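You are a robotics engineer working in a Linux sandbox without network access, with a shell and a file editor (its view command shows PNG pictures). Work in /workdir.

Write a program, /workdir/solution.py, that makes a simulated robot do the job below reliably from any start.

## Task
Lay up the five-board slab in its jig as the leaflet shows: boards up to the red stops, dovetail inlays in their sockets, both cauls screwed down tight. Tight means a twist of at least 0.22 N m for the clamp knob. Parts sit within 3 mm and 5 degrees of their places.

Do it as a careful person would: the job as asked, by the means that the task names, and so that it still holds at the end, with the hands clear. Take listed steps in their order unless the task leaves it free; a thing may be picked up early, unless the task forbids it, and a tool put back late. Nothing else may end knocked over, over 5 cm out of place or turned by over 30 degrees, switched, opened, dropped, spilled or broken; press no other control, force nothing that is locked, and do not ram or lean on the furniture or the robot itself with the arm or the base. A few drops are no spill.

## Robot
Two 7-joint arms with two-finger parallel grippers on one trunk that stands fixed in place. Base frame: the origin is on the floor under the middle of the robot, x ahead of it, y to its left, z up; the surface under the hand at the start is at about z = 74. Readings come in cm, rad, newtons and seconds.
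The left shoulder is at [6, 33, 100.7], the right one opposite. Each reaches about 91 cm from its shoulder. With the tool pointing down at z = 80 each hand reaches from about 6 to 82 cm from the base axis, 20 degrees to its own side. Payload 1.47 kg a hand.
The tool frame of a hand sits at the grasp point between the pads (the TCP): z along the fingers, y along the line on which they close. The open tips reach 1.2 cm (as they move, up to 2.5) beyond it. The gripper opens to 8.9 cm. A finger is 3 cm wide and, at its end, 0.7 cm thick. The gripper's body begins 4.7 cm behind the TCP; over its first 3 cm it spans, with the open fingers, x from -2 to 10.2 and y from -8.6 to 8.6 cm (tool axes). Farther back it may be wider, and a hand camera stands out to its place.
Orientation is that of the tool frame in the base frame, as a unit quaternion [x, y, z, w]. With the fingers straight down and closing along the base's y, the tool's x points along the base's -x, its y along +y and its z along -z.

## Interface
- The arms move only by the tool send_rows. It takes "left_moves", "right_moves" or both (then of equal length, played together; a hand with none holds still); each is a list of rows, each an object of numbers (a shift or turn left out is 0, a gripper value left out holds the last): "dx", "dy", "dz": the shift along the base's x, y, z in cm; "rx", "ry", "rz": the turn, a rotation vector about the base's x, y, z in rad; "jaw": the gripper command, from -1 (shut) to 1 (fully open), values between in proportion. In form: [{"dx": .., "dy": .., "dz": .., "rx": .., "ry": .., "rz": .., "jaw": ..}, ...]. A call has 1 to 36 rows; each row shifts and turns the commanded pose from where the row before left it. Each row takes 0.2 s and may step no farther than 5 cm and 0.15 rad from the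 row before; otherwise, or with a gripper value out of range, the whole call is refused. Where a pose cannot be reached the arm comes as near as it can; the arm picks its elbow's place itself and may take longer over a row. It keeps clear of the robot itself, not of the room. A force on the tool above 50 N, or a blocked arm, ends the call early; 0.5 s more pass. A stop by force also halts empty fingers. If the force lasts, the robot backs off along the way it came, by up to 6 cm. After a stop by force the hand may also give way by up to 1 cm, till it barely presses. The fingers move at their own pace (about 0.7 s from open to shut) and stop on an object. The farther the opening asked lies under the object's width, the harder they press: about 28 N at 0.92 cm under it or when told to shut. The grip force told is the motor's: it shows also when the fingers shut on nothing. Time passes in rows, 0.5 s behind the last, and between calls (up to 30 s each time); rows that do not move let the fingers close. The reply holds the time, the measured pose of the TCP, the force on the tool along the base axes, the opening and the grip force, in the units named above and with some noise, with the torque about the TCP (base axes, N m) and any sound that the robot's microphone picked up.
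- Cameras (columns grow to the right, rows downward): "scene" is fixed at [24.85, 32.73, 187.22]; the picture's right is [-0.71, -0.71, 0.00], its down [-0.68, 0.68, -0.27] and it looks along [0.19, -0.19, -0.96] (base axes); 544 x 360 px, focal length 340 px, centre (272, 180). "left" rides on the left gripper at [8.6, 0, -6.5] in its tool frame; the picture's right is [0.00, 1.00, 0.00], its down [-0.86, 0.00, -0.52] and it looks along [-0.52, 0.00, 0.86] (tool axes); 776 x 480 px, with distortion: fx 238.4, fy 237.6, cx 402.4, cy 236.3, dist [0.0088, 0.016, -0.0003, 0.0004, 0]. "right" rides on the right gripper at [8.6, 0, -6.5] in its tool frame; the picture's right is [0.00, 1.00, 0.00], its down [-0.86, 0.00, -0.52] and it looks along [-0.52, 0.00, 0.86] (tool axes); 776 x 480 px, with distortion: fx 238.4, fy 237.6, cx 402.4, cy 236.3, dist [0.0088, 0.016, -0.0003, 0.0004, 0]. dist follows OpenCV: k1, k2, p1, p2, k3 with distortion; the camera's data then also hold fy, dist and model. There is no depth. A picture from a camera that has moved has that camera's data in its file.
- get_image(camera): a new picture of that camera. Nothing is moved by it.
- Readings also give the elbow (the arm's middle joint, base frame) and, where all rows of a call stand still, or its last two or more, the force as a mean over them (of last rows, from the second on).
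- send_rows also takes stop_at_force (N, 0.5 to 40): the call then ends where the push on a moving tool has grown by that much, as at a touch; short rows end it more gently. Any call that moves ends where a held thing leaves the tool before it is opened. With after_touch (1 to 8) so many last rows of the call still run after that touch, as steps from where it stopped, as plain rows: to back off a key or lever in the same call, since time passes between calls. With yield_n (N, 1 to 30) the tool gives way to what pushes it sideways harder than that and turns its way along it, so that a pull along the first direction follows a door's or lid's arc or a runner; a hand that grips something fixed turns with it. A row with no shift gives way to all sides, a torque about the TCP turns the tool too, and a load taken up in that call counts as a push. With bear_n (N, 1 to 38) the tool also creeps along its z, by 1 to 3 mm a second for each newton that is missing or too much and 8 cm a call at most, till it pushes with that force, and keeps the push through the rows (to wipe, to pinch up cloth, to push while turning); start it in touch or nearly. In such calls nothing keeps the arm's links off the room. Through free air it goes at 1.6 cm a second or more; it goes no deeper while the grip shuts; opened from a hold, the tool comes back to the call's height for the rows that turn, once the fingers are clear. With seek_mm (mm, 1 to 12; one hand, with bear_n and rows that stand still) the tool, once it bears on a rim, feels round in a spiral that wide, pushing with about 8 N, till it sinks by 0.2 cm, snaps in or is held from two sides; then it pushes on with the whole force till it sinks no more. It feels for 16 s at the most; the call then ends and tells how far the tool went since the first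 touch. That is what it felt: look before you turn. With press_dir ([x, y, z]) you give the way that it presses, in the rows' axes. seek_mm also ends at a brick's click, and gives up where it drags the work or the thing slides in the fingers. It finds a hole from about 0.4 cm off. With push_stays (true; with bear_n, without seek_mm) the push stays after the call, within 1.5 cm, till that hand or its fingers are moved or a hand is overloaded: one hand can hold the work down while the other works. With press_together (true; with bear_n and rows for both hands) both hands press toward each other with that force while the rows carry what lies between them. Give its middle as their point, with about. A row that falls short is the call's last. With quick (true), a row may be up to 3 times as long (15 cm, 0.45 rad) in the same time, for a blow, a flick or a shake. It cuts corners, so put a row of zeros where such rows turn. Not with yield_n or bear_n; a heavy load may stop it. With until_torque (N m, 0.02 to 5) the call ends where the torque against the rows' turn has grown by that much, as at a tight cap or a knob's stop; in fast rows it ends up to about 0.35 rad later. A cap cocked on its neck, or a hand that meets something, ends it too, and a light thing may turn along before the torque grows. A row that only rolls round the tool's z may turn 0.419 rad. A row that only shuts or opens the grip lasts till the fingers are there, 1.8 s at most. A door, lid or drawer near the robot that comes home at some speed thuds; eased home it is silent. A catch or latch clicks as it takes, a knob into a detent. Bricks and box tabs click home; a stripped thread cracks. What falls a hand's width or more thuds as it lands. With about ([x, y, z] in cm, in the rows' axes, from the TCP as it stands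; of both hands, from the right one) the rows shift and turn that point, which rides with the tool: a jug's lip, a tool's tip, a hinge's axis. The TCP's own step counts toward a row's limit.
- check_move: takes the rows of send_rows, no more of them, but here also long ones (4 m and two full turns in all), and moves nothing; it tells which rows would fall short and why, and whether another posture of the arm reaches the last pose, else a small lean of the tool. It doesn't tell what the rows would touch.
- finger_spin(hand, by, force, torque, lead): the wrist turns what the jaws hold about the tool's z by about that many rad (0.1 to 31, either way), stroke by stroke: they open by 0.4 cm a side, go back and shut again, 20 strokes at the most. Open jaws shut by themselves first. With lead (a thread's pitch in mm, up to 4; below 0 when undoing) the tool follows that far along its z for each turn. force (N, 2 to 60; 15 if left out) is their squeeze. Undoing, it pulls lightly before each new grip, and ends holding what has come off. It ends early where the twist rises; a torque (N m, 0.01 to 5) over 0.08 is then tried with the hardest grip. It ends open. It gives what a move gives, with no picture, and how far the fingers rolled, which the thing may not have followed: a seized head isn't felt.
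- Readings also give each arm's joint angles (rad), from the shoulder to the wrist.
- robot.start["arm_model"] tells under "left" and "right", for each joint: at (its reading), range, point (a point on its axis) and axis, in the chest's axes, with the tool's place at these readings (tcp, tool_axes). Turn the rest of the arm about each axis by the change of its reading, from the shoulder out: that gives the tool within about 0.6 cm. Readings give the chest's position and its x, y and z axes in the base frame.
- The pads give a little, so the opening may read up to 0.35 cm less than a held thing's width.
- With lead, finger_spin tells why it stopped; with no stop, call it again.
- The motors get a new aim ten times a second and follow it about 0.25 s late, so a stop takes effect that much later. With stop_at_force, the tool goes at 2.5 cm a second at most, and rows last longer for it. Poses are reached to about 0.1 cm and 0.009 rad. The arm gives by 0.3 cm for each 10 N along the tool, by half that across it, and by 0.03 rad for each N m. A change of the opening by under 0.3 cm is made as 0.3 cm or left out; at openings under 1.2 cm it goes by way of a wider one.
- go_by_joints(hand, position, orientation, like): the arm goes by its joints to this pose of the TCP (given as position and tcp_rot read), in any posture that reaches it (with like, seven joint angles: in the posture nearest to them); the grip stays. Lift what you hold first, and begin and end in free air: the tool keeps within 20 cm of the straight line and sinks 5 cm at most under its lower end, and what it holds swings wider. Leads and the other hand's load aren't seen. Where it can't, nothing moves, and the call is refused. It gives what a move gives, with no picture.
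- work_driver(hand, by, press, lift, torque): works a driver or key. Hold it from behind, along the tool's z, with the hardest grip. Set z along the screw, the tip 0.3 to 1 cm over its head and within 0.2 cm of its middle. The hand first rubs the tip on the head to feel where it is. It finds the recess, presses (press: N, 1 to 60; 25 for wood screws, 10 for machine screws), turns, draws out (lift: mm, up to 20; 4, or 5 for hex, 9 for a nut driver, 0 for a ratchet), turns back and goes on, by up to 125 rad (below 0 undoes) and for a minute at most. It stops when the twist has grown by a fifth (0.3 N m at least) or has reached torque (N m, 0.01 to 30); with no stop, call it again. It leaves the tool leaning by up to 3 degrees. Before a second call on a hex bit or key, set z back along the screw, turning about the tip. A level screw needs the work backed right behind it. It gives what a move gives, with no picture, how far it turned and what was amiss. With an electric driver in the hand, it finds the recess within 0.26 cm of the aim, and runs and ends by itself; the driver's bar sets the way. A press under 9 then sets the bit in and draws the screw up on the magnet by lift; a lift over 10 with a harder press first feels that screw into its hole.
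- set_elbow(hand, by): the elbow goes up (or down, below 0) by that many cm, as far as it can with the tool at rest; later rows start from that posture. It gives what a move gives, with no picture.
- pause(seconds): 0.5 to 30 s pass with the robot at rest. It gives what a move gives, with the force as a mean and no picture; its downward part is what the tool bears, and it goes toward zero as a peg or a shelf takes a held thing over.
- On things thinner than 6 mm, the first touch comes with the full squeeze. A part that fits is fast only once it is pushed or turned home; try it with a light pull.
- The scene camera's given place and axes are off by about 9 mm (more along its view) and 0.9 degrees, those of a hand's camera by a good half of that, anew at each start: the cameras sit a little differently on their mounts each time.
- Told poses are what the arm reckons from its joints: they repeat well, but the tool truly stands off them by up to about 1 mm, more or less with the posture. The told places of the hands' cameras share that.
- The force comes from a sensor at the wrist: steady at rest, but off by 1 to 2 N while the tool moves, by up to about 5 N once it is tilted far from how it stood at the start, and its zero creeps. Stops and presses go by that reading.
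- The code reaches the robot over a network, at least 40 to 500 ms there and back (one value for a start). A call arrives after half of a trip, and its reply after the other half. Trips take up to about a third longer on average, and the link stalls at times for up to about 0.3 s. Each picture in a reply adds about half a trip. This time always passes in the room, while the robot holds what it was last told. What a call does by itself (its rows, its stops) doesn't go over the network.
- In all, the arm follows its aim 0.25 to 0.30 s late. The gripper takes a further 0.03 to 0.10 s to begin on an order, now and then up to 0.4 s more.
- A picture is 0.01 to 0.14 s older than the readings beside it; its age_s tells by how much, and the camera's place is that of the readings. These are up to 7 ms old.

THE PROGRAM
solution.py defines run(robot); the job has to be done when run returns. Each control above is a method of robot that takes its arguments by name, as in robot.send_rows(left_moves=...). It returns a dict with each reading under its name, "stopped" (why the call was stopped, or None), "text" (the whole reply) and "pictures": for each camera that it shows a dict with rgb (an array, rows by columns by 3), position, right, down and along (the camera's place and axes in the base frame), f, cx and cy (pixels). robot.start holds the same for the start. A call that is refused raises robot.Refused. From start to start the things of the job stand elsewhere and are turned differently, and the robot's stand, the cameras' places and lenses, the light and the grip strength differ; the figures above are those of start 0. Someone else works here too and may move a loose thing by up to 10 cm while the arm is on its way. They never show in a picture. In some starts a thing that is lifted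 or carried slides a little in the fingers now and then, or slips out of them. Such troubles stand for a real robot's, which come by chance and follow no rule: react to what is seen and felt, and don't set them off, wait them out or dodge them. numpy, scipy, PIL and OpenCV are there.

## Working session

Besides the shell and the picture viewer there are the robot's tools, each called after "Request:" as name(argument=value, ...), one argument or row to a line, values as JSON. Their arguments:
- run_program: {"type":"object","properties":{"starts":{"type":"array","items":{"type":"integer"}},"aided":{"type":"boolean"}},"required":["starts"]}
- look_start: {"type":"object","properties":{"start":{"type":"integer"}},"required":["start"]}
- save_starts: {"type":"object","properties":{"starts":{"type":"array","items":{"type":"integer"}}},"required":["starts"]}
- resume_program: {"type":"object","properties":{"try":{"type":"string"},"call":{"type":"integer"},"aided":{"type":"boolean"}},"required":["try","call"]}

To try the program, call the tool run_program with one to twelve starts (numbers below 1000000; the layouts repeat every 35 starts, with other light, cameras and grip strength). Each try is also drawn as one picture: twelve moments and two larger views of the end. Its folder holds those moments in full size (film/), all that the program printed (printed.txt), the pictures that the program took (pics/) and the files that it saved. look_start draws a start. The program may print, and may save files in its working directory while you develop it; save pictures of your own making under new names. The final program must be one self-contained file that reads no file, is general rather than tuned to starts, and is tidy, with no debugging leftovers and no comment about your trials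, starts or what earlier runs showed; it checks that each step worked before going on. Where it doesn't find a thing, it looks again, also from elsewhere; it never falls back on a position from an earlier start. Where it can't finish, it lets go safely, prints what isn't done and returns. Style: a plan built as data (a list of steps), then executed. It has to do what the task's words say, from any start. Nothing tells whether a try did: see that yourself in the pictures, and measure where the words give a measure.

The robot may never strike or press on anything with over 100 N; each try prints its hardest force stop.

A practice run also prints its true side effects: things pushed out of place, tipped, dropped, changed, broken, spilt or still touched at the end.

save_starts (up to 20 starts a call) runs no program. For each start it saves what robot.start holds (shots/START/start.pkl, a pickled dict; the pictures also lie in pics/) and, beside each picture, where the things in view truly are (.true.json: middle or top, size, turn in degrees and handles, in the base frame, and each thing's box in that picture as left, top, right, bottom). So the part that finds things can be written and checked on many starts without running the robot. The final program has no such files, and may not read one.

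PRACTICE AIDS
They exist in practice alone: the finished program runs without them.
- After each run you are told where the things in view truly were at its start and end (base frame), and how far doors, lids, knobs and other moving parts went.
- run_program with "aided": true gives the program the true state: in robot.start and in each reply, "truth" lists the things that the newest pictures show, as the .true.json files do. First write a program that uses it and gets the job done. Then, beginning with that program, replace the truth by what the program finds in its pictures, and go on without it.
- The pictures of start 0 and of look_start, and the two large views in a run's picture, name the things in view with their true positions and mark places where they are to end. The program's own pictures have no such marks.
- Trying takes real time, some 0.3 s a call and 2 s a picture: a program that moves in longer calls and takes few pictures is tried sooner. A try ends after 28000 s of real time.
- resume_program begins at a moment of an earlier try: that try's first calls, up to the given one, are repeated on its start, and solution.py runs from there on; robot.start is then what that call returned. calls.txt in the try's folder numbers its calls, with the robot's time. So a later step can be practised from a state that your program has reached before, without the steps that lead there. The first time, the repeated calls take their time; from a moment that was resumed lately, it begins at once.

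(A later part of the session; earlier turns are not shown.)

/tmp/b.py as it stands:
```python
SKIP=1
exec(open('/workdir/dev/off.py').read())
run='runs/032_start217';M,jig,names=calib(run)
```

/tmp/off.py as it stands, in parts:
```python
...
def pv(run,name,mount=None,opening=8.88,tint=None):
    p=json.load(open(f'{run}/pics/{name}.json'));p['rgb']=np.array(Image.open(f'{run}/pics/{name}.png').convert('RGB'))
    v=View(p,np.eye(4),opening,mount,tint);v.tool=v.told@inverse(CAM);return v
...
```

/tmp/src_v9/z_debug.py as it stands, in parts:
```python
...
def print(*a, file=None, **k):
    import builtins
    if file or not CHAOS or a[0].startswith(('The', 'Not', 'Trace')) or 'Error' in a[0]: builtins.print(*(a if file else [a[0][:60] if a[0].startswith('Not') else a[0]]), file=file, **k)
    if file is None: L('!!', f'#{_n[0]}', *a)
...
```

View /workdir/runs/032_start217/film/10_993s.png

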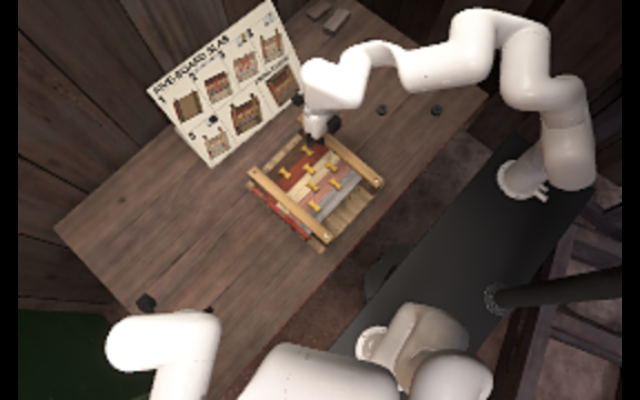

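View /workdir/runs/032_start217/film/11_1108s.png

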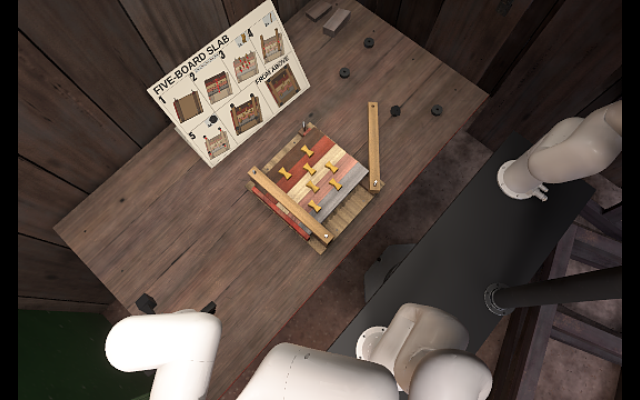

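```bash
cd /workdir; cat dev/off.py; cat dev/lv.py; cat dev/src/z_debug.py; cat /tmp/st184.txt | cut -c1-600; cat dev/resv.sh dev/res.sh dev/build.sh
```

```text
exec(open('/workdir/dev/lv.py').read())
import json
from PIL import Image
CAM=np.eye(4);CAM[:3,3]=CAMERA_SEAT;CAM[:3,:3]=Rotation.from_matrix(np.transpose([[0,1,0],[-.857,0,-.515],[-.515,0,.857]])).as_matrix()
def pv(run,name,mount=None,opening=8.88,tint=None):
    p=json.load(open(f'{run}/pics/{name}.json'));p['rgb']=np.array(Image.open(f'{run}/pics/{name}.png').convert('RGB'))
    v=View(p,np.eye(4),opening,mount,tint);v.tool=v.told@inverse(CAM);return v
def calib(run):
    names=sorted((os.path.basename(f)[:-4] for f in glob.glob(run+'/pics/*.png')),key=lambda n:int(n.split('_')[0]))[3:]
    L=[n for n in names if 'left' in n];R=[n for n in names if 'right' in n]
    jig=find_jig(pv(run,L[0])).pose;jig=pose_at(*jig[:2,3],74,heading(jig));out={}
    for side,ns in (('left',L[1:4]),('right',R[:3])):
        vs=[pv(run,n) for n in ns]
        m,jig,mis=solve_mount([(v,find_jig(v,jig)) for v in vs],74.0);out[side]=m;print(side,P(jig),P(m),round(mis,2))
    return out,jig,names
if 'SKIP' not in globals():
    run='runs/024_start103';M,jig,names=calib(run)
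    things=[Thing(k,jig@board_place(i)) for i,k in enumerate(BOARD_KINDS)]+[Thing(CAUL,jig@pose_at(0,y,SLAB_TOP)) for y in (RAIL_Y,-RAIL_Y)]
    for n,x,y in (('739_left',14,10.5),('814_right',-14,10.5),('892_left',14,10.5),('1058_right',14,-10.5)):
        v=pv(run,n,M[n.split('_')[1]],3.3);goal=jig@pose_at(x,y,STUD_TOP)
        fit=fit_edges([v],JIG.shape,jig,search_span(.3,.3,yaw=.5),others=things,focus=goal[:3,3])
        print(n,round(fit.support,2),round(fit.seen,2),P(fit.pose@inverse(jig)@goal),P(goal))
# load saved views
import pickle,time,sys,glob,os
os.chdir('/workdir')
_src=''.join(open(f).read() for f in sorted(glob.glob('/workdir/dev/src/[a-y]_*.py')))
exec(compile(_src,'/tmp/all.py','exec')); open('/tmp/all.py','w').write(_src)
sys.path.insert(0,'/workdir/dev')
from mont import mont
from stats import truth
np.set_printoptions(suppress=True, precision=2, linewidth=200)
_K = {k.name: k for k in [*STOCK, JIG, LEAFLET]}
def _dec(v):
    t, x = v
    return Thing(**{k: _dec(y) for k, y in x.items()}) if t == 'T' else _K[x] if t == 'K' else np.array(x) if t == 'A' else x
def P(T):
    e = Rotation.from_matrix(T[:3, :3]).as_euler('ZYX', degrees=True)
    return '(%.2f %.2f %.2f|%.1f %.1f %.1f)' % (*T[:3, 3], e[0], e[1], wrap(e[2], 180) if abs(e[2]) > 135 else e[2])
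def rundir(r):
    return r if os.path.isdir(str(r)) else sorted(glob.glob(f'/workdir/runs/{r}*' if isinstance(r,str) else f'/workdir/runs/{r:03d}*'))[0]
def lv(run,n,mount='saved'):
    d=pickle.load(open(f'{rundir(run)}/v{n:04d}.pkl','rb'));pic=dict(d['pic']);pic['rgb']=cv2.imdecode(pic['rgb'],1)
    st=d['state'];a={k:_dec(v) for k,v in st['arms'][d['hand']=='right'].items()}
    v=View(pic,d['tool'],d['opening'],a['mount'] if isinstance(mount,str) else mount,a['bench_tint'])
    v.arm=a;v.things=[_dec(t) for t in st['things']];v.jig=_dec(st['jig']);v.truth=d['truth'];v.name=d['hand'];v.opening=d['opening']
    return v
def draw(v,items=(),crop=None,scale=1):
    im=np.ascontiguousarray(v.rgb.astype(np.uint8)[...,::-1])
    x0=y0=0
    if crop: x0,y0,x1,y1=crop; im=im[y0:y1,x0:x1]
    im=cv2.resize(im,None,fx=scale,fy=scale,interpolation=cv2.INTER_CUBIC)
    for k,(shape,pose) in enumerate(items):
        pts=apply(pose,shape.points);pts=pts[~shape.hides(pose,pts,v.eye,-0.02)];pts=pts[v.sees(pts)]
        for p in (v.project(pts)-[x0,y0]+0.5)*scale-0.5: cv2.circle(im,(int(round(p[0])),int(round(p[1]))),1 if scale>1 else 0,[(0,255,0),(255,0,255),(255,255,0),(0,0,255)][k%4],-1)
    return im
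def show(ims,cols=2,scale=1,labels=None): mont(ims,'/workdir/view/m.png',cols,scale,labels)
class _R:
    class Refused(Exception): pass
    def __init__(s,n=0): s.start=pickle.load(open(f'/workdir/shots/{n}/start.pkl','rb'))
def joiner(run,step):
    s=eval(open(f'{rundir(run)}/state{step}.txt').read()) if not isinstance(run,dict) else run
    j=Joiner(_R());j.bench.jig = _dec(s['jig']); j.bench.things = [_dec(t) for t in s['things']]; j.parked = {getattr(j, n) for n in s['parked']}
    for a, d in zip(j.arms, s['arms']):
        for k, v in d.items(): setattr(a, k, _dec(v))
    return j
def pics(run): return [int(os.path.basename(f)[1:5]) for f in sorted(glob.glob(rundir(run)+'/v*.pkl'))]


# ======== DEV ONLY
import warnings; warnings.simplefilter('ignore', UserWarning)
import time as _t, pickle as _pk, base64 as _b64, zlib as _z, traceback as _tb
np.set_printoptions(suppress=True, precision=2, linewidth=200)
_log = open('log.txt', 'w'); _n = [0]; _J = [None]; _pics = [0]; _off = [0]
def L(*a): print(*a, file=_log, flush=True)
def P(T):
    e = Rotation.from_matrix(T[:3, :3]).as_euler('ZYX', degrees=True)
    return '(%.2f %.2f %.2f|%.1f %.1f %.1f)' % (*T[:3, 3], e[0], e[1], wrap(e[2], 180) if abs(e[2]) > 135 else e[2])
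_call = Link.call
def _c(self, control, **a):
    _n[0] += 1
    r = _call(self, control, **a)
    h = a.get('hand') or a.get('camera') or ('left' if 'left_moves' in a else 'right')
    if 'clock' in r:
        ex = {k: v for k, v in r.items() if not k.startswith(('left', 'right', 'chest', 'stopped ')) and k not in ('text', 'clock', 'pictures', 'truth') and v is not None}
        L(f'  #{_n[0]} t{r["clock"]} {control[:6]} {h[0]}', len(a.get(h + '_moves', [])), *[f'{k[:7]}={v}' for k, v in a.items() if not k.endswith('moves') and k not in ('hand', 'like', 'position', 'orientation', 'about')], P(getattr(_J[0], h).tool), 'F', r.get(h + '_mean force', r[h + '_force']), 'Tz', r[h + '_wrist_torque'][2], 'w', r[h + '_gripper_width'], 'q', ' '.join('%.1f' % q for q in r[h + '_joint angles']), str(ex).replace('the force on the tool changed by as much as was asked; the commanded pose now lies on the row\'s line, as far along as the tool got', 'touch') if ex else '')
        arm = getattr(_J[0], h)
        if arm.load and r.get('truth'):
            k = arm.load.kind; c = apply(arm.tool @ arm.load_pose, [0, 0, k.size[2] / 2])
            t = min(r['truth'], key=lambda t: np.linalg.norm(t['centre'] - c)); d = (t['centre'] - c) @ arm.tool[:3, :3]
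            last, _off[0] = _off[0], d
            if np.linalg.norm(d) < 6 and (np.linalg.norm(d) > 0.3 or t['tilt'] > 2) and np.linalg.norm(d - last) > 0.2: L('    TRUE load off (tool axes)', d, 'tilt', t['tilt'], 'yaw', t['yaw'], t['name'])
    elif control == 'get_image':
        _pics[0] += 1; arm = getattr(_J[0], h)
        L(f'  #{_n[0]} PIC {h}')
        pic = dict(r['pictures'][h]); pic['rgb'] = cv2.imencode('.png', pic['rgb'])[1]
        _pk.dump(dict(pic=pic, tool=arm.tool, opening=arm.opening, hand=h, state=_state(_J[0]), truth=r.get('truth')), open(f'v{_n[0]:04d}.pkl', 'wb'))
    return r
Link.call = _c
def _wrap(cls, name, fmt):
    f = getattr(cls, name) if cls else globals()[name]
    def g(*a, **k):
        r = f(*a, **k); L(' >', name, fmt(r, *a, **k)); return r
    setattr(cls, name, g) if cls else globals().__setitem__(name, g)
_fit = fit_edges
def fit_edges(view, shape, pose, *a, **k):
    import sys
    r = _fit(view, shape, pose, *a, **k); who = sys._getframe(1).f_code.co_name
    if who not in ('measure', 'find_jig', 'find_leaflet', 'observe', '<genexpr>', 'locate', 'remeasure', 'fit_near'):
        d = twist_between(pose, r.pose); L('    fit', who, 'seen %.2f sup %.2f' % (r.seen, r.support), d[:3], np.degrees(d[3:]).round(1))
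    return r
_wrap(None, 'solve_mount', lambda r, *a: f'{P(r[0])} jig {P(r[1])} misfit {r[2]:.2f} sup {[round(float(f.support),2) for _, f in a[0]]}')
_wrap(None, 'detect', lambda r, v, k, *a: k.name + ' ' + ' '.join(P(f.pose) + '%.2f' % f.support for f in r))
_wrap(Joiner, 'inspect_load', lambda r, s, arm, *a: P(arm.load_pose))
_wrap(Joiner, 'measure_boards', lambda r, *a: str(r.round(2).tolist()))
def _true(kind, at, r=14):
    return [(t['name'][:5], t['centre'], t['yaw'], t['tilt']) for t in _J[0].link.readings.get('truth', []) if kind.name.split()[0] in t['name'] and np.linalg.norm(t['centre'][:2] - at[:2]) < r]
_wrap(Joiner, 'look_round', lambda r, s, k, spot, half, m: f'{k.name} {spot} {half} views {len(r[0])} -> ' + (f'{Thing(k, r[1].pose).middle} {P(r[1].pose)} slant {slant(r[1].pose):.0f} sup {r[1].support:.2f}' if r[1] else 'None') + f' TRUE {_true(k, spot, 2 * half)}')
_wrap(Bench, 'lose', lambda r, s, t: f'{t.kind.name} {P(t.pose)} by {__import__("sys")._getframe(2).f_code.co_name} TRUE {_true(t.kind, t.middle, 11)}')
_wrap(Bench, 'relay', lambda r, s, arms, t, g: f'{t.kind.name} ' + (f'{r[0].name} slant {slant(t.pose):.0f} {slant(r[2]):.0f} {slant(r[3]):.0f} from {P(t.pose @ r[1].tool)} to {P(r[2] @ r[1].tool)}' if r else 'None'))
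_wrap(Joiner, 'turn_knob', lambda r, s, k, most, rate, q: f'{most} {q} tight {r} {_true(KNOB, k.middle, 3)}')
_wrap(Joiner, 'slide_clear', lambda r, *a: r)
_wrap(Joiner, 'drag_nearer', lambda r, *a: r)
_wrap(None, 'find_leaflet', lambda r, *a: r and f'{P(r.pose)} {r.support:.2f}')
_rem = Bench.remeasure
def _r(self, view, thing):
    r = _rem(self, view, thing); L('    fit re-' + __import__('sys')._getframe(1).f_code.co_name, thing.kind.name, 'seen %.2f sup %.2f col %.2f' % (r.seen, r.support, colour_match(view, thing.kind, r.pose, self.others(thing))), twist_between(thing.pose, r.pose)[:2]); return r
Bench.remeasure = _r
_wrap(Joiner, 'pick', lambda r, s, arm, th, g: f'{arm.name} {th.kind.name} {P(th.pose)} grip {P(g.tool)} exact {g.exact} load {P(arm.load_pose)}')
_wrap(Joiner, 'release', lambda r, s, *a: f'{r.kind.name} in jig {P(inverse(s.bench.jig) @ r.pose)}')
_K = {k.name: k for k in [*STOCK, JIG, LEAFLET]}
def _enc(v):
    if isinstance(v, Thing): return ('T', {k: _enc(x) for k, x in vars(v).items() if k != 'grips_tried'})
    if isinstance(v, Kind): return ('K', v.name)
    if isinstance(v, np.ndarray): return ('A', v.tolist())
    return ('V', v)
def _dec(v):
    t, x = v
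    return Thing(**{k: _dec(y) for k, y in x.items()}) if t == 'T' else _K[x] if t == 'K' else np.array(x) if t == 'A' else x
def _state(j):
    return dict(n=_n[0], jig=_enc(j.bench.jig), things=[_enc(t) for t in j.bench.things], parked=[a.name for a in j.parked],
                arms=[{k: _enc(getattr(a, k)) for k in ('aim', 'mount', 'jig', 'bench_tint', 'load', 'load_pose', 'taken_at')} for a in j.arms])
def _restore(j, s):
    _n[0] = s['n']; j.bench.jig = _dec(s['jig']); j.bench.things = [_dec(t) for t in s['things']]; j.parked = {getattr(j, n) for n in s['parked']}
    for a, d in zip(j.arms, s['arms']):
        for k, v in d.items(): setattr(a, k, _dec(v))
CHAOS = {}
_dice = np.random.default_rng()
_follow = Arm.follow
def _f(self, poses, **o):
    if self.load and len(poses) > 9 and not o and not _J[0].upset and _dice.random() < CHAOS.get(self.load.kind.name.split()[-1], 0) / (1 + self.load.failures):
        n = int(_dice.integers(6, min(len(poses), 36))); rows = self.rows(poses[:n])
        rows[-4]['jaw'] = 2 * (self.opening + 0.8) / MAX_OPENING - 1
        L('CHAOS'); self.send(rows); self.aim = self.tool; self.dropped = True
        raise Trouble('CHAOS')
    return _follow(self, poses, **o)
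Arm.follow = _f
RESUME = None
LOST = []
EXPERIMENT = None
UNTIL = None
ATTEMPTS = CONTINUE = None
_perform = perform
def perform(joiner, step):
    i = [s.what for s in make_plan()].index(step.what)
    if _J[0] is None:
        _J[0] = joiner
        if RESUME: _restore(joiner, RESUME)
        joiner.bench.lost += [Thing(k, pose_at(x, y, 75)) for k, x, y in LOST]
        if EXPERIMENT: EXPERIMENT(joiner); raise KeyboardInterrupt
    if RESUME and i < RESUME['step']: return True
    open(f'state{i}.txt', 'w').write(repr({**_state(joiner), 'step': i}))
    L(f'== STEP {i} {step.what} after call {_n[0]} cpu {_t.process_time():.0f}')
    if UNTIL is not None and i >= UNTIL: raise KeyboardInterrupt
    if ATTEMPTS: step.attempts = ATTEMPTS
    return _perform(joiner, step) or (CONTINUE and 'inlay' in step.what)
_run = run
def print(*a, file=None, **k):
    import builtins
    if file or not CHAOS or a[0].startswith(('The', 'Not', 'Trace')) or 'Error' in a[0]: builtins.print(*(a if file else [a[0][:60] if a[0].startswith('Not') else a[0]]), file=file, **k)
    if file is None: L('!!', f'#{_n[0]}', *a)
def run(robot):
    t = _t.time()
    try: _run(robot)
    except KeyboardInterrupt: pass
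    except Exception: print(_tb.format_exc()[-700:])
    open('state_end.txt', 'w').write(repr({**_state(_J[0]), 'step': 0}))
    L('real %.0f s, cpu %.0f, pics %d' % (_t.time() - t, _t.process_time(), _pics[0]))
{'n': 1077, 'step': 18, 'jig': ('A', [[0.9999979916929693, -0.002004148205108451, 0.0, 60.45098193407315], [0.002004148205108451, 0.9999979916929693, 0.0, 10.03235715591988], [0.0, 0.0, 1.0, 74.0002478129672], [0.0, 0.0, 0.0, 1.0]]), 'parked': ['left', 'right'], 'things': [('T', {'kind': ('K', 'jig'), 'pose': ('A', [[0.9999979916929693, -0.002004148205108451, 0.0, 60.45098193407315], [0.002004148205108451, 0.9999979916929693, 0.0, 10.03235715591988], [0.0, 0.0, 1.0, 74.0002478129672], [0.0, 0.0, 0.0, 1.0]]), 'placed': ('V', False)}), ('T', {'kind': ('K', 'leaflet'), 'pose': ('A', [[0.999812576
#!/bin/bash
# resv.sh run picture_call step [extra]: build for resuming right after a picture
d=$(ls -d /workdir/runs/$1* | head -1)
st=$(python3 -c "
import pickle
s=pickle.load(open('$d/v%04d.pkl'%$2,'rb'))['state'];s['step']=$3;s['n']=$2-1;print(repr(s))")
/workdir/dev/build.sh "RESUME=$st
$4"; echo resume at call $(($2-1))
#!/bin/bash
# res.sh run step [extra]: build for resuming
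d=$(ls -d /workdir/runs/$1* | head -1); f=$d/state$2.txt
/workdir/dev/build.sh "RESUME=$(cat $f)
$3"; python3 -c "
import numpy as np
print('$d', 'call', eval(open('$f').read())['n'])"
#!/bin/bash
# build.sh [final | "extra python lines"]
cd /workdir
if [ "$1" = final ]; then cat dev/src/[a-y]_*.py > solution.py; else cat dev/src/[a-z]_*.py > solution.py; echo "$1" >> solution.py; fi
python3 -m py_compile solution.py
```

```bash
cd /workdir; cat dev/src/b_vision.py
```

```text
# ---------------------------------------------------------------- pictures

# How far a measured pose may be off in each of its six directions before the fit (cm, rad).
LYING = np.array([1.0, 1.0, 0.03, 0.002, 0.002, 0.5])
FREE = np.array([1.0, 1.0, 1.0, 0.1, 0.1, 0.5])
ARM_ERROR = np.array([0.03, 0.03, 0.03, 0.001, 0.001, 0.001])


def tints_of(rgb):
    logs = np.log(rgb + 1.0)
    return np.stack([logs[..., 0] - logs[..., 1], logs[..., 1] - logs[..., 2], np.log(rgb.mean(axis=-1) + 1)], axis=-1)


@dataclass
class Fit:
    """A pose measured in one view, with the share of the edges that were in sight and that matched."""
    pose: np.ndarray
    seen: float = 0.0
    support: float = 0.0
    information: np.ndarray = None


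class View:
    """One picture of a hand camera. The mount is the correction of the camera's told pose."""

    def __init__(self, picture, tool, opening, mount, bench_tint):
        self.rgb = np.asarray(picture["rgb"], np.float32)
        self.focal = np.array([picture["f"], picture["fy"]])
        self.centre = np.array([picture["cx"], picture["cy"]])
        self.distortion = picture["dist"]
        self.told = pose_at(*picture["position"])
        axes = np.transpose([picture["right"], picture["down"], picture["along"]])
        self.told[:3, :3] = Rotation.from_matrix(axes).as_matrix()
        self.tool, self.hand, self.bench_tint = tool, hand_shape(round(opening, 1)), bench_tint
        self.camera = self.told if mount is None else self.told @ mount
        self.hand_margin = 0.9 if mount is None else 0.15

    @property
    def eye(self):
        return self.camera[:3, 3]

    def project(self, points):
        local = (points - self.eye) @ self.camera[:3, :3]
        depth = np.maximum(local[:, 2], 0.01)
        x, y = np.clip(local[:, 0] / depth, -4, 4), np.clip(local[:, 1] / depth, -4, 4)
        k1, k2, p1, p2, k3 = self.distortion
        r2 = x * x + y * y
        gain = 1 + r2 * (k1 + r2 * (k2 + r2 * k3))
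        bent = np.c_[x * gain + 2 * p1 * x * y + p2 * (r2 + 2 * x * x),
                     y * gain + p1 * (r2 + 2 * y * y) + 2 * p2 * x * y]
        return bent * self.focal + self.centre

    def sees(self, points, others=()):
        """Which points lie in the picture, hidden neither by the hand nor by the other things."""
        pixels = self.project(points)
        seen = ((pixels > 4) & (pixels < np.array(self.rgb.shape[1::-1]) - 5)).all(axis=1)
        seen[seen] = ~self.hand.hides(self.tool, points[seen], self.eye, self.hand_margin)
        for other in others:
            seen[seen] = ~other.kind.shape.hides(other.pose, points[seen], self.eye, -0.05)
        return seen

    def colours(self, pixels):
        pixels = pixels.astype(np.float32)
        return cv2.remap(self.rgb, pixels[..., 0], pixels[..., 1], cv2.INTER_CUBIC, borderMode=cv2.BORDER_REPLICATE)

    def plan_view(self, middle, half, cell):
        """A level square about a point, as a grid of points and the tints that the picture has there."""
        steps = np.arange(-half, half + cell / 2, cell)
        grid = np.stack(np.meshgrid(steps, steps, [0.0], indexing="ij"), axis=-1)[:, :, 0] + middle
        rgb = self.colours(self.project(grid.reshape(-1, 3)).reshape(len(steps), -1, 2))
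        return grid, tints_of(cv2.GaussianBlur(np.clip(rgb, 0, 255), (0, 0), 0.7))

    def common_tints(self, middle, depth, others=()):
        """The tints of a level strip across the bench, the commonest first."""
        grid, tints = self.plan_view(middle, 45, 1.5)
        in_strip = abs(grid[..., 0] - middle[0]) < depth
        tints = tints[in_strip][self.sees(grid[in_strip], others)]
        modes = []
        while len(tints) and len(modes) < 4:
            kinship = np.exp(-0.5 * (((tints[:, None] - tints) / [0.04, 0.04, 0.25]) ** 2).sum(axis=2))
            weights = kinship[np.argmax(kinship.sum(axis=1))]
            modes.append(weights @ tints / weights.sum())
            tints = tints[weights < 0.2]
        return modes

    def likeness(self, kind, tints):
        return np.exp(-0.25 * (((tints - self.bench_tint - kind.tint) / kind.spread) ** 2).sum(axis=-1) ** 1.5)


class EdgeScan:
    """The picture's contrast along short lines across each visible edge point of a shape."""

    def __init__(self, view, shape, pose, others, span):
        points = apply(pose, shape.points)
        facing = ~shape.hides(pose, points, view.eye, -0.02)
        self.chosen = np.flatnonzero(facing)[view.sees(points[facing], others)]
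        self.weights = shape.weights[self.chosen]
        self.seen = self.weights.sum() / max(shape.weights[facing].sum(), 1)
        if len(self.chosen) < 8:
            self.seen = 0.0
            return
        self.points = points = points[self.chosen]
        pixels = view.project(points)
        slopes = np.stack([view.project(points + 0.01 * axis) - pixels for axis in np.eye(3)], axis=2) / 0.01
        along = np.einsum("nij,nj->ni", slopes, shape.tangents[self.chosen] @ pose[:3, :3].T)
        along /= np.linalg.norm(along, axis=1, keepdims=True) + 1e-9
        across = np.c_[-along[:, 1], along[:, 0]]
        pull = np.einsum("ni,nij->nj", across, slopes)
        self.jacobian = np.c_[pull, np.cross(points - pose[:3, 3], pull)]
        reach = int(min(60, 3 + (abs(self.jacobian @ span.T)).sum(axis=1).max()))
        offsets = np.arange(-2 * reach - 2, 2 * reach + 3) / 2
        lines = pixels[:, None] + offsets[:, None] * across[:, None]
        rgb = np.mean([view.colours(lines + k * along[:, None]) for k in (-1.2, 0, 1.2)], axis=0)
        self.offsets = offsets[2:-2]
        self.contrast = np.linalg.norm(rgb[:, 4:] + rgb[:, 3:-1] - rgb[:, 1:-3] - rgb[:, :-4], axis=2) / 3
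        self.strength = self.contrast ** 2 / (self.contrast ** 2 + (3 + 0.05 * rgb[:, 2:-2].mean(axis=2)) ** 2)

    def votes(self, twists, coarseness):
        """How much contrast each twist lays the edges on; they may be off by that share of the whole range."""
        crest = self.contrast / (cv2.dilate(self.contrast, np.ones((1, 5))) + 1e-6)
        width = 1 + 2 * int(coarseness * np.median(np.ptp(self.jacobian @ twists.T, axis=1)) / 3)
        worth = cv2.blur(cv2.dilate(self.strength * crest, np.ones((1, width))), (width, 1))
        columns = np.rint(2 * (self.jacobian @ twists.T - self.offsets[0])).astype(int)
        return self.weights @ np.take_along_axis(worth, np.clip(columns, 0, len(self.offsets) - 1), axis=1)

    def nearest_edges(self):
        """For each line, how far off the nearest good edge lies (pixels) and how clear it is."""
        before, here, after = self.contrast[:, :-2], self.contrast[:, 1:-1], self.contrast[:, 2:]
        peaks = (here >= before) & (here > after)
        best = np.argmax(peaks * np.sqrt(here) * np.exp(-0.5 * (self.offsets[1:-1] / 1.5) ** 2), axis=1)
        at = np.arange(len(best)), best
        fine = 0.25 * (before[at] - after[at]) / np.minimum(before[at] - 2 * here[at] + after[at], -1e-6)
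        return self.offsets[best + 1] + np.clip(fine, -0.25, 0.25), peaks[at] * self.strength[:, 1:-1][at]


def search_span(x=0.0, y=0.0, z=0.0, roll=0.0, pitch=0.0, yaw=0.0):
    return np.r_[x, y, z, np.radians([roll, pitch, yaw])]


def fit_edges(views, shape, pose, span=None, slack=LYING, others=(), axes=None, focus=None):
    """Fit a shape to some pictures: a grid search within the span, then robust least squares.

    Span and slack are taken along the given axes (the base's by default). With a focus, the
    edges near that point count most.
    """
    def scans_at(pose, ways):
        return [scan for scan in (EdgeScan(view, shape, pose, others, ways) for view in views) if scan.seen]

    frame = np.kron(np.eye(2), np.eye(3) if axes is None else axes)
    for shrink in (1.0, 0.3) if span is not None else ():
        ways = np.diag(span * shrink)[span > 0] @ frame.T
        count = 13 if len(ways) <= 3 else 7
        twists = np.array(list(product(np.linspace(-1, 1, count), repeat=len(ways)))) @ ways
        scans = scans_at(pose, ways)
        if not scans:
            return Fit(pose)
        pose = twisted(pose, twists[np.argmax(sum(scan.votes(twists, 1 / count) for scan in scans))])
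    start, prior = pose, frame @ np.diag(slack ** -2.0) @ frame.T
    for scale in (1.2, 0.7, 0.5):
        scans = scans_at(pose, np.zeros((1, 6)))
        if not scans:
            return Fit(pose)
        findings = [(scan.chosen, scan.jacobian, *scan.nearest_edges()) for scan in scans]
        chosen, jacobian, offsets, clarity = map(np.concatenate, zip(*findings))
        worth = shape.weights[chosen] * clarity
        if focus is not None:
            worth /= 1 + (np.linalg.norm(apply(pose, shape.points[chosen]) - focus, axis=1) / 4) ** 2
        step, so_far = np.zeros(6), twist_between(start, pose)
        for _ in range(4):
            weights = worth / (1 + ((offsets - jacobian @ step) / scale) ** 2) ** 2
            information = jacobian.T @ (weights[:, None] * jacobian) + prior
            step = np.linalg.solve(information, jacobian.T @ (weights * offsets) - prior @ so_far)
        pose = twisted(pose, step)
    matched = clarity * (abs(offsets - jacobian @ step) < 0.8)
    along_x = abs(shape.tangents[chosen, 0]) > 0.4
    shares = shape.weights[chosen] ** 2 * [along_x, ~along_x]
    support = np.mean([matched @ share / (share.sum() + 0.5) for share in shares])
    return Fit(pose, max(scan.seen for scan in scans), support, information)


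def colour_peaks(view, kind, level, others, middle=None, half=50.0):
    """Rough poses at which a patch of the kind's colour and size lies at the given level."""
    cell = 0.25 if kind.small else 0.4
    middle = view.eye if middle is None else middle
    grid, tints = view.plan_view([*middle[:2], level + kind.size[2] * (0.6 if kind.small else 1)], half, cell)
    like = view.likeness(kind, tints).astype(np.float32)
    coloured = like > 0.05
    like[coloured] *= view.sees(grid[coloured], others)
    size = np.array([2.6, 2.6] if kind.small else kind.size[:2]) / 2
    rim = 2.2 if kind.small else 1.2
    steps = np.arange(-int((np.hypot(*size) + rim) / cell), int((np.hypot(*size) + rim) / cell) + 1) * cell
    spots = np.stack(np.meshgrid(steps, steps, indexing="ij"), axis=-1)
    yaws = [0] if kind.small else range(-90, 90, 4)
    scores = []
    for yaw in yaws:
        outside = (abs(spots @ pose_at(yaw=yaw)[:2, :2]) - size).max(axis=2)
        body, border = outside < 0, (outside > rim - 1) & (outside < rim)
        kernel = body / body.sum() - 0.7 * border / border.sum()
        scores.append(cv2.filter2D(like, -1, kernel.astype(np.float32), borderType=cv2.BORDER_CONSTANT))
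    score, turn = np.max(scores, axis=0), np.argmax(scores, axis=0)
    peaks = []
    while len(peaks) < (12 if kind.small else 3) and score.max() > 0.17:
        at = np.unravel_index(np.argmax(score), score.shape)
        peaks.append(pose_at(*grid[at][:2], level, yaws[turn[at]]))
        score[(abs(apply(inverse(peaks[-1]), grid)[..., :2]) < size + 1.3).all(axis=2)] = 0
    return peaks


def colour_match(view, kind, pose, others=()):
    """How much of the thing's top has its colour."""
    long = np.argmax(kind.size[:2])
    spots = np.zeros((24, 3))
    spots[:, long], spots[:, 2] = np.linspace(-0.42, 0.42, 24) * kind.size[long], kind.size[2]
    spots = apply(pose, spots)
    spots = spots[view.sees(spots, others)]
    if not len(spots):
        return 0.0
    rgb = np.clip(view.colours(view.project(spots)[None])[0], 0, 255)
    return float(view.likeness(kind, np.median(tints_of(rgb), axis=0)))


def fit_either_way(view, kind, pose, span, others):
    """The fit of a thing that lies flat; a board is also tried end for end, as only its sockets tell its ends apart."""
    fits = [fit_edges([view], kind.shape, pose, span, others=others)]
    if kind in BOARD_KINDS:
        fits.append(fit_edges([view], kind.shape, fits[0].pose @ pose_at(yaw=180), span, others=others))
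    return max(fits, key=lambda fit: fit.support)


def measure(view, kind, rough, others=()):
    """The best fit of a thing that lies flat near a rough pose, whichever way round it is."""
    if kind.small:
        turns, span = np.arange(0, kind.period, 22.5), search_span(0.9, 0.9, yaw=12)
    else:
        turns, span = np.arange(0, kind.period, 180), search_span(1.0, 1.0, yaw=3.5)
    fits = [fit_either_way(view, kind, rough @ pose_at(yaw=turn), span, others) for turn in turns]
    return max(fits, key=lambda fit: fit.support)


def is_apart(kind, pose, things):
    """Whether a part at a pose has its middle outside all of the things, and so is none of them."""
    return all(thing.kind.shape.gap(thing.pose, [Thing(kind, pose).middle])[0] > 0.6 for thing in things)


def detect(view, kind, level, known, middle, half):
    """The things of a kind, other than the known ones, that lie flat at a level around a point."""
    peaks = [peak for peak in colour_peaks(view, kind, level, known, middle, half) if is_apart(kind, peak, known)]
    found = []
    for fit in sorted((measure(view, kind, peak, known) for peak in peaks), key=lambda fit: -fit.support):
        if (fit.support > 0.55 and fit.seen > 0.7 and colour_match(view, kind, fit.pose, known) > 0.1
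                and is_apart(kind, fit.pose, [*known, *(Thing(kind, other.pose) for other in found)])):
            found.append(fit)
    return found


def colour_volume(views, kind, known, corner, counts, cell):
    """For a grid of points in space, how well all the views that see a point agree that it has the kind's colour."""
    points = corner + cell * np.indices(counts).reshape(3, -1).T
    likes = []
    for view in views:
        like = view.likeness(kind, tints_of(cv2.GaussianBlur(view.rgb, (0, 0), 1.2))).astype(np.float32)
        pixels = view.project(points).astype(np.float32).reshape(counts[0], -1, 2)
        likes.append(np.sqrt(cv2.remap(like, pixels, None, cv2.INTER_LINEAR)).ravel())
    likes, volume = np.array(likes), np.zeros(len(points))
    worth = np.flatnonzero(np.sort(likes, axis=0)[-2] > 0.15)
    seen = np.array([view.sees(points[worth], known) for view in views])
    volume[worth] = np.where(seen, likes[:, worth], 1).min(axis=0) * np.minimum(seen.sum(axis=0), 2) ** 2 / 4
    return gaussian_filter(volume.reshape(counts), 0.8)


def filling_poses(volume, kind, corner, cell):
    """Poses, the best first, at which the kind's shape just fills a lump of the volume: a random search."""
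    def scores(places, turns):
        spots = (np.einsum("nij,pj->inp", turns.as_matrix(), probes) + (places - corner).T[..., None]) / cell
        return map_coordinates(volume, spots, order=1) @ weights

    dice, heart = np.random.default_rng(0), pose_at(z=-kind.size[2] / 2)
    probes = dice.uniform(-1, 1, (3000, 3)) * (np.divide(kind.size, 2) + 1.3)
    gaps = kind.shape.gap(heart, probes)
    probes, weights = np.vstack([probes[gaps < 0][:90], probes[gaps > 0.4][:90]]), np.repeat([1, -0.8], 90) / 90
    chance = gaussian_filter(volume, 1 / cell).ravel() ** 3 + 1e-15
    cells = dice.choice(chance.size, 1500, p=chance / chance.sum())
    places = corner + cell * np.transpose(np.unravel_index(cells, volume.shape))
    most_slant = np.pi if kind.small else 0.2
    turns = Rotation.from_euler("ZYX", dice.uniform(-1, 1, (1500, 3)) * [np.pi, most_slant, most_slant])
    levers = np.sqrt(np.sum(np.square(kind.size)) - np.square(kind.size)) / 2
    best = scores(places, turns)
    for size, keep in zip(np.geomspace(0.9, 0.08, 90), np.geomspace(1500, 60, 90).astype(int)):
        new_places = places + turns.apply(dice.normal(0, size, places.shape) * np.sqrt(kind.size) / 2)
        new_turns = turns * Rotation.from_rotvec(dice.normal(0, size, places.shape) * 1.5 / levers)
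        new = scores(new_places, new_turns)
        chosen = (np.arange(len(new)) + len(new) * (new > best))[np.argsort(-np.maximum(best, new))[:keep]]
        best, places = np.r_[best, new][chosen], np.r_[places, new_places][chosen]
        turns = Rotation.concatenate([turns, new_turns])[chosen]
    return [twisted(np.eye(4), twist) @ heart for twist in np.c_[places, turns.as_rotvec()][best > 0.1]]


def locate(views, kind, known, middle, half, least_merit):
    """The fit of a stray thing that lies in any attitude, on or against others, around a point of the bench."""
    def merit(fit):
        """The fit's support, less a share for sinking into the bench or other things, or for floating over them."""
        outline = apply(fit.pose, shape.points)
        gaps = [thing.kind.shape.gap(thing.pose, outline).min() for thing in known]
        gap = min(outline[:, 2].min() - middle[2], *gaps)
        misfit = max(0, -gap - 0.15, min(gap - 0.2, 0.4))
        return fit.support + 0.015 * fit.pose[2, 2] - 0.5 * misfit if is_apart(kind, fit.pose, kin) else -1.0

    def fit_near(pose, way):
        pose = kind.turned(pose, roll=180 * (kind is CAUL and slant(pose) > 90))
        return fit_edges(views, shape, pose, search_span(way, way, way), np.array([1, 1, 1, 0.3, 0.3, 0.3]), known)

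    shape, cell, corner = kind.shape.evened(), max(0.25, half / 50), middle - [half, half, 0]
    kin = [thing for thing in known if thing.kind is kind]
    volume = colour_volume(views, kind, known, corner, (np.array([2 * half, 2 * half, 12]) / cell).astype(int), cell)
    alike = {"yaw": 180} if kind in BOARD_KINDS else {"yaw": 22.5} if kind is KNOB else {"roll": 90}
    guesses = [kind.turned(rough, **angles)
               for rough in filling_poses(volume, kind, corner, cell)[:60:6] for angles in ({}, alike)]
    fits = [fit_near(pose, 0.5) for guess in guesses for pose in (guess, kind.levelled(guess))]
    for keep in (4, 1):
        fits += [fit_near(kind.turned(fit.pose, pitch=pitch, **angles), way)
                 for fit in sorted(fits, key=merit)[-keep:]
                 for pitch, angles, way in product((0, 180), ({}, alike), (0.3, 0.9))]
    return max((fit for fit in fits if merit(fit) > least_merit), key=merit, default=None)


def find_jig(view, rough=None):
    """The jig's pose in all six directions, as a camera that is not calibrated yet sees it."""
    def guesses():
        if rough is not None:
            yield from (shifted(rough, [x, y, 0]) for x, y in ((0, 0), *product((-1, 1), repeat=2)))
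        for tint in view.common_tints([58, view.eye[1], BENCH_Z], 30):
            view.bench_tint = tint - JIG.tint
            for peak in colour_peaks(view, JIG, BENCH_Z, ())[:1]:
                yield from (peak, peak @ pose_at(yaw=180))

    for guess in guesses():
        fits = [fit_edges([view], JIG.shape, raised(guess, height), search_span(1.8, 1.8, yaw=3), FREE)
                for height in np.linspace(-2.1, 2.1, 7)]
        for span in (search_span(0.6, 0.6, 0.6), search_span(0.3, 0.3, 0.5), search_span(0.3, 0.3, yaw=1), None, None):
            best = max(fits, key=lambda fit: fit.support)
            fits.append(fit_edges([view], JIG.shape, best.pose, span, FREE))
        best = max(fits, key=lambda fit: fit.support)
        if best.support > 0.68 and best.seen > 0.5:
            return best
    return None


def find_leaflet(view, jig):
    """The leaflet's stand, from the near edge of its pale sheet beyond the jig."""
    def is_pale(points):
        tints = tints_of(np.clip(view.colours(view.project(points.reshape(-1, 3)).reshape(len(points), -1, 2)), 0, 255))
        pale = (tints[..., 2] - view.bench_tint[2] > 0.45) & (tints[..., 0] < view.bench_tint[0] - 0.08)
        pale[pale] = view.sees(points[pale])
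        return pale

    def rim_contrast(pose):
        rim = apply(pose, LEAFLET.shape.points)
        inside, outside = is_pale(rim + np.multiply.outer([-0.06, 0.1], rim - rim.mean(axis=0)))
        return inside.sum() - 2 * outside.sum()

    level, half = jig[2, 3], LEAFLET.size[1] / 2
    grid = view.plan_view([*view.eye[:2], level], 80, 0.5)[0]
    patch = (is_pale(grid) & (apply(inverse(jig), grid)[..., 0] > STUD_X)).astype(np.uint8)
    count, labels, stats, _ = cv2.connectedComponentsWithStats(cv2.morphologyEx(patch, cv2.MORPH_OPEN, np.ones((2, 2))))
    if count < 2:
        return None
    spots, feet = grid[labels == 1 + np.argmax(stats[1:, cv2.CC_STAT_AREA])], []
    for yaw in range(-30, 31, 2):
        turned = apply(pose_at(yaw=-yaw), spots)
        foot = turned[turned[:, 0] < np.percentile(turned[:, 0], 0.3) + 1.5]
        feet.append((len(foot), yaw, foot[:, 0].min(), foot[:, 1].mean()))
    _, yaw, front, y = max(feet)
    guesses = [pose_at(yaw=yaw) @ pose_at(front + ahead, y, level, turn) @ pose_at(y=aside)
               for ahead, turn, aside in product((-2, 0, 2), (-4, 0, 4), np.linspace(-half, half, 23))]
    fits = [fit_edges([view], LEAFLET.shape, guess, search_span(2, 2.5, yaw=4))
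            for guess in sorted(guesses, key=rim_contrast)[-8:]]
    return max((fit for fit in fits if fit.support > 0.72), key=lambda fit: fit.support, default=None)


def solve_mount(sightings, bench_z):
    """The camera's mount and the jig's pose that best explain (view, fit) pairs and the felt bench height."""
    def misfit(unknowns):
        mount, jig = twisted(np.eye(4), unknowns[:6]), twisted(level_jig, np.r_[unknowns[6:9], 0, 0, unknowns[9]])
        errors = [scale @ twist_between(fit.pose, view.camera @ inverse(view.told @ mount) @ jig)
                  for (view, fit), scale in zip(sightings, scales)]
        return np.r_[np.concatenate(errors), (jig[2, 3] - bench_z) / 0.02, unknowns[:6] / FREE]

    first = sightings[0][1].pose
    level_jig = pose_at(*first[:2, 3], bench_z, heading(first))
    scales = [np.linalg.cholesky(np.linalg.inv(np.linalg.inv(fit.information) + np.diag(ARM_ERROR ** 2))).T
              for _, fit in sightings]
    solution = least_squares(misfit, np.zeros(10), loss="soft_l1", f_scale=2, x_scale=np.r_[FREE, 1, 1, 1, 0.1])
    jig = twisted(level_jig, np.r_[solution.x[6:9], 0, 0, solution.x[9]])
    return twisted(np.eye(4), solution.x[:6]), jig, float(np.sqrt(np.mean(solution.fun ** 2)))
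```

```bash
cd /workdir; cat dev/src/d_bench.py | sed -n 1,200p
```

```text
# ---------------------------------------------------------------- the bench

STOCK = {**{kind: 1 for kind in BOARD_KINDS}, CAUL: 2, INLAY: 7, KNOB: 4}
TILTS = (0, 10, -10, 20, -20, 30, -30, 38, 45, 52)
SPARES = (2.0, 1.3, 0.8)  # how much wider than a part the jaws open, as there is room
FLAT = 5.0  # a part that slants less than this lies flat
EYE_HEIGHTS = (14, 17, 20, 24, 28, 33, 39)
HANDY_SPOT = pose_at(45, 0, BENCH_Z)  # where the hands have the most freedom
STROKES = ((0, 270), (0, 225), (0, 180), (0, 135), (16, 135), (-16, 135), (16, 90), (-16, 90),
           (24, 90), (-24, 90), (30, 90), (24, 45), (-24, 45), (30, 45))  # tilt and angle for turning a knob


@dataclass(eq=False)
class Grip:
    """A way to hold a part: the tool's pose in the part's frame. Only an exact grip will do for fitting it."""
    tool: np.ndarray
    width: float
    cost: float
    exact: bool


def grip_at(x, y, z, width, yaw, tilt, cost, exact, lean=0.0):
    z = max(z, 0.25 + 1.5 * abs(np.sin(np.radians(tilt))) + (width / 2 + 1.1) * abs(np.sin(np.radians(lean))))
    return Grip(tips_at(x, y, z, width, yaw, tilt, lean), width, cost + abs(tilt) / 12 + abs(lean) / 3, exact)


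def small_grip(z, width, yaw, tilt, cost, exact, aside=0.0):
    """A grip that keeps the pads on the middle of a small part however far the hand is tilted."""
    ahead = 0.8 * np.sin(np.radians(tilt)) + aside
    return grip_at(*apply(pose_at(yaw=yaw), [ahead, 0, z]), width, yaw, tilt, cost, exact)


@lru_cache(maxsize=None)
def flat_grips(kind):
    """The grips for a part that lies on its proper face."""
    if kind is INLAY:
        return [small_grip(1.2, 3.6, yaw, tilt, 0, True) for yaw in (90, -90) for tilt in TILTS[:5]]
    if kind is KNOB:
        return [small_grip(0.55, KNOB_WIDTH, yaw, tilt, 0, True) for yaw in range(0, 360, 45) for tilt in TILTS[:5]]
    if kind is CAUL:
        return [grip_at(sign * along, 0, 0.3, 3.0, 90 - 90 * sign, tilt, abs(along) / 6, along > 5 and abs(tilt) <= 20)
                for sign in (1, -1) for along in (0, 3, -3, 5.7, -5.7) for tilt in TILTS[:6]]
    return [grip_at(0, along, 0.3, BOARD_WIDTH, yaw, tilt, (along / 4) ** 2, lean == 0, lean)
            for yaw, along, tilt, lean in product((90, -90), (0, 2, -2, 4, -4, 6, -6), TILTS[:7], (0, 5, -5, 9, -9))]


def rough_grips(kind, pose, cost):
    """Grips from above that will do to shift a part, whichever way it lies."""
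    corners, level_axis = apply(pose, kind.shape.corners), pose[:3, np.argmin(abs(pose[2, :3]))]
    bearing = np.degrees(np.arctan2(level_axis[1], level_axis[0]))
    frame = pose_at(*Thing(kind, pose).middle[:2], corners[:, 2].min(), bearing)
    to_part = inverse(pose) @ frame
    for yaw in range(0, 360, 15):
        closing = (to_part @ pose_at(yaw=yaw))[:3, 1]
        width, squareness = np.ptp(kind.shape.corners @ closing), kind.face_toward(closing) @ closing
        for tilt, aside, depth in product(TILTS, (0, 1, -1), (1.8, 0.8)) if width < 5.2 else ():
            extra = cost + 4 * (squareness < 0.99) + 3 * abs(aside) + 3 * (depth < 1)
            ahead = aside * (1 if kind.small else 3)
            grip = small_grip(np.ptp(corners[:, 2]) - depth, width, yaw, tilt, extra, False, ahead)
            grip.tool = to_part @ grip.tool
            yield grip


def grips_for(kind, pose, exact):
    """The grips for a part at a pose; a small part that does not lie flat cannot be gripped exactly."""
    askew = slant(pose) > FLAT
    face_up = slant(pose) < (FLAT if kind.small else 45)
    grips = [grip for grip in flat_grips(kind) if face_up and (grip.exact or not exact)]
    if not exact and (kind.small or askew):
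        grips += rough_grips(kind, kind.levelled(pose), 0)
        grips += rough_grips(kind, pose, 4) if askew else ()
    return grips


class Bench:
    """What is known of the things on the bench, and where a hand can go among them."""

    def __init__(self):
        self.jig, self.things, self.lost = None, [], []

    @property
    def level(self):
        return BENCH_Z if self.jig is None else self.jig[2, 3]

    def loose(self, kind=None):
        return [thing for thing in self.things if thing.kind in ([kind] if kind else STOCK) and not thing.placed]

    def missing(self, kind):
        return sum(thing.kind is kind for thing in self.things) < STOCK[kind]

    def lose(self, thing):
        """Note that a thing is no longer where it was thought to be, but probably near there."""
        self.things, thing.placed = self.others(thing), False
        thing.failures += 1
        self.lost.append(thing)

    def add(self, kind, pose):
        """Note a thing that has come into sight: the nearest lost one of its kind, if there is any."""
        kin = [thing for thing in self.lost if thing.kind is kind]
        found = min(kin, key=lambda thing: distance(thing.pose, pose), default=Thing(kind, pose))
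        found.pose = kind.levelled(pose) if slant(pose) < FLAT * kind.small + 1 else pose
        self.lost = [thing for thing in self.lost if thing is not found]
        self.things.append(found)

    def in_place(self, kind, place, leeway=0.2):
        """The part that sits in a place, however it got there, or None; it may be higher by the leeway."""
        reach = 1.1 if kind is KNOB else 0.5  # the two arms' reckonings of one spot differ by some millimetres
        for thing in self.things:
            x, y, z = (inverse(place) @ thing.pose)[:3, 3]
            turn = wrap(heading(thing.pose) - heading(place), kind.period) * (kind is not KNOB)
            square = max(slant(thing.pose), abs(turn)) < FLAT
            if thing.kind is kind and np.hypot(x, y) < reach and -0.3 < z < leeway and square:
                thing.placed = True
                return thing
        return None

    def when_clamped(self):
        """The bench as it will be with the cauls on the slab and a knob on every stud."""
        later, rails = copy(self), (-RAIL_Y, RAIL_Y)
        later.things = self.others(*self.loose(CAUL))
        later.things += [Thing(CAUL, self.jig @ pose_at(0, y, SLAB_TOP)) for y in rails]
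        later.things += [Thing(KNOB, self.jig @ pose_at(x, y, THREAD_TOP)) for x in (-STUD_X, STUD_X) for y in rails]
        return later

    def others(self, *things):
        return [thing for thing in self.things if thing not in things]

    def clearance(self, points, radii=0.0, ignore=None):
        least = np.inf
        for thing in self.others(ignore):
            if np.min(np.linalg.norm(points - thing.pose[:3, 3], axis=1) - radii) < thing.kind.shape.radius + 3:
                least = min(least, np.min(thing.kind.shape.gap(thing.pose, points) - radii))
        return least

    def hand_clearance(self, tool, opening, ignore=None):
        if hand_bottom(tool, opening) < self.level:
            return -1.0
        balls = hand_balls(round(opening, 1))
        return self.clearance(apply(tool, balls[:, :3]), balls[:, 3], ignore)

    def leeway(self, arm, poses):
        """How much more room than they need the hand and its load have on their way through these poses."""
        balls = hand_balls(round(arm.opening, 1))
        if arm.load:
            load = apply(arm.load_pose, arm.load.kind.shape.points)
            balls = np.vstack([balls, np.c_[load, np.zeros(len(load))]])
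        halfway = [twisted(a, twist_between(a, b) / 2) for a, b in zip(poses, poses[1:])]
        gaps = [self.clearance(apply(tool, balls[:, :3]), balls[:, 3]) for tool in [arm.aim, *halfway, *poses]]
        return min(*gaps, 2) - min(1.5, gaps[0] - 0.15, gaps[-1] - 0.15)

    def travel(self, arm, target):
        """Take the hand to a pose in free air, no higher than the things in between require."""
        start, floor = arm.aim, max(arm.aim[2, 3], target[2, 3])
        ways = [[target]] if not arm.load and min(start[2, 3], target[2, 3]) > self.level + 6.5 else []
        for height in floor + np.arange(0, 14, 1.5):
            up, over = raised(start, height - start[2, 3]), raised(target, height - target[2, 3])
            ways.append([up, over, target])
        for height, back in product((floor, floor + 3, floor + 8, floor + 13), (8, 16)):
            up, over = raised(start, height - start[2, 3]), raised(target, height - target[2, 3])
            detour = [shifted(up, [-back, 0, 0]), shifted(over, [-back, 0, 0])]
            ways += [[up, *detour, over, target], [*detour, target]]
        narrow = []
        for stations in ways:
            poses = arm.route(stations, 2.5)
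            if max(arm.posture(tool)[0] for tool in poses) < max(64.5, arm.posture(start)[0] + 0.1):
                narrow.append((self.leeway(arm, poses), stations))
                if narrow[-1][0] > 0:
                    return arm.move(*stations)
        leeway, stations = max(narrow, key=lambda way: way[0], default=(-np.inf, None))
        if leeway < -1.5 or arm.follow(arm.route(stations, 0.5), stop_at_force=6):
            raise Trouble(f"no clear way for the {arm.name} hand")

    def viewpoint(self, arm, points, yaws):
        """The nearest pose from which the hand's camera has all the points in sight."""
        middle, options = (points.min(axis=0) + points.max(axis=0)) / 2, []
        home = (arm.shoulder - middle) * [1, 1, 0]
        home /= np.linalg.norm(home)
        for rank, yaw in enumerate(yaws):
            tool = tool_pose(middle, yaw)
            for height, angle, back in product(EYE_HEIGHTS, (0, 10, 20, 30), (-12, -6, 0, 4, 8, 13, 19, 26)):
                eye = tool[:3, 0] * height * np.tan(np.radians(angle)) + home * back + [0, 0, height]
                cost = np.linalg.norm(eye) + 0.3 * abs(back) + 3 * rank
                options.append((cost, shifted(tool, eye - tool[:3, :3] @ CAMERA_SEAT)))
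        for _, tool in sorted(options, key=lambda option: option[0]):
            x, y, z = (apply(inverse(tool), points) - CAMERA_SEAT).T
            inward, aside = np.degrees(np.arctan2(-x, z)), abs(y) / np.hypot(x, z)
            in_sight = (inward > -8) & (((inward < 36) & (aside < 1.15)) | ((inward < 55) & (aside < 0.2)))
            if in_sight.all() and arm.strain(tool) < 0.7 and self.hand_clearance(tool, MAX_OPENING) > 2:
                return tool
        return None

    def remeasure(self, view, thing):
        span = search_span(0.5, 0.5, yaw=8 if thing.kind.small else 2)
        return fit_either_way(view, thing.kind, thing.pose, span, self.others(thing))

    def confirms(self, view, thing):
        """Whether a picture from just above a thing has it where it was; of a caul it shows only the sides well."""
        fit = self.remeasure(view, thing)
        if thing.kind is CAUL:
            return fit.support > 0.36 and np.linalg.norm((inverse(thing.pose) @ fit.pose)[1:3, 3]) < 0.4
```

```bash
cd /workdir; cat > /tmp/c.py <<'E'
exec(open('/tmp/b.py').read())
import pickle; pickle.dump((M,jig,names),open('/tmp/c217.pkl','wb'))
R=[n for n in names if 'right' in n][-22:]
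for n in R:
    v=pv(run,n,M['right'],2.9); print(n,P(v.tool))
E
OMP_NUM_THREADS=1 python3 /tmp/c.py
```

```text
left (50.46 10.04 74.00|0.2 0.0 0.0) (-0.01 0.32 0.04|-0.3 -0.5 0.3) 0.36
right (50.43 9.83 74.00|-0.5 0.0 0.0) (-0.09 -0.24 0.52|0.6 -0.0 0.4) 0.53
593_right (56.24 -1.18 85.05|-0.6 2.2 0.2)
596_right (56.17 -1.25 85.43|-0.5 2.0 -0.1)
600_right (56.46 -0.98 85.04|-0.5 2.4 0.2)
605_right (56.18 -0.95 84.60|-0.7 3.2 -0.2)
615_right (56.50 -1.19 84.88|-0.7 6.1 0.2)
629_right (49.77 -16.42 90.00|-50.0 -0.2 0.1)
632_right (49.29 -17.42 90.03|0.0 -0.1 0.1)
635_right (49.77 -18.40 90.02|49.7 -0.1 -0.1)
638_right (49.67 -17.51 92.52|1.7 0.1 0.1)
642_right (50.15 -17.47 81.27|1.7 0.1 0.1)
648_right (50.18 -17.48 81.24|1.8 0.2 -0.2)
651_right (56.08 -0.72 86.64|-0.6 0.0 -0.3)
656_right (56.16 -0.89 84.89|-0.7 -0.4 -0.2)
661_right (56.17 -0.86 84.80|-0.7 0.1 0.1)
667_right (56.26 -0.98 84.87|-0.6 1.6 0.1)
672_right (56.30 -0.84 84.83|-0.6 2.4 0.2)
675_right (56.28 -0.87 85.34|-0.4 2.7 0.1)
680_right (56.16 -0.92 84.35|-0.5 2.9 -0.1)
694_right (56.39 -0.95 84.67|-0.5 5.5 0.0)
703_right (56.43 -0.87 84.67|-0.4 5.8 -0.1)
713_right (56.42 -1.05 84.61|-0.6 6.4 0.2)
716_right (56.34 -1.06 85.11|-0.6 5.8 -0.0)
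```

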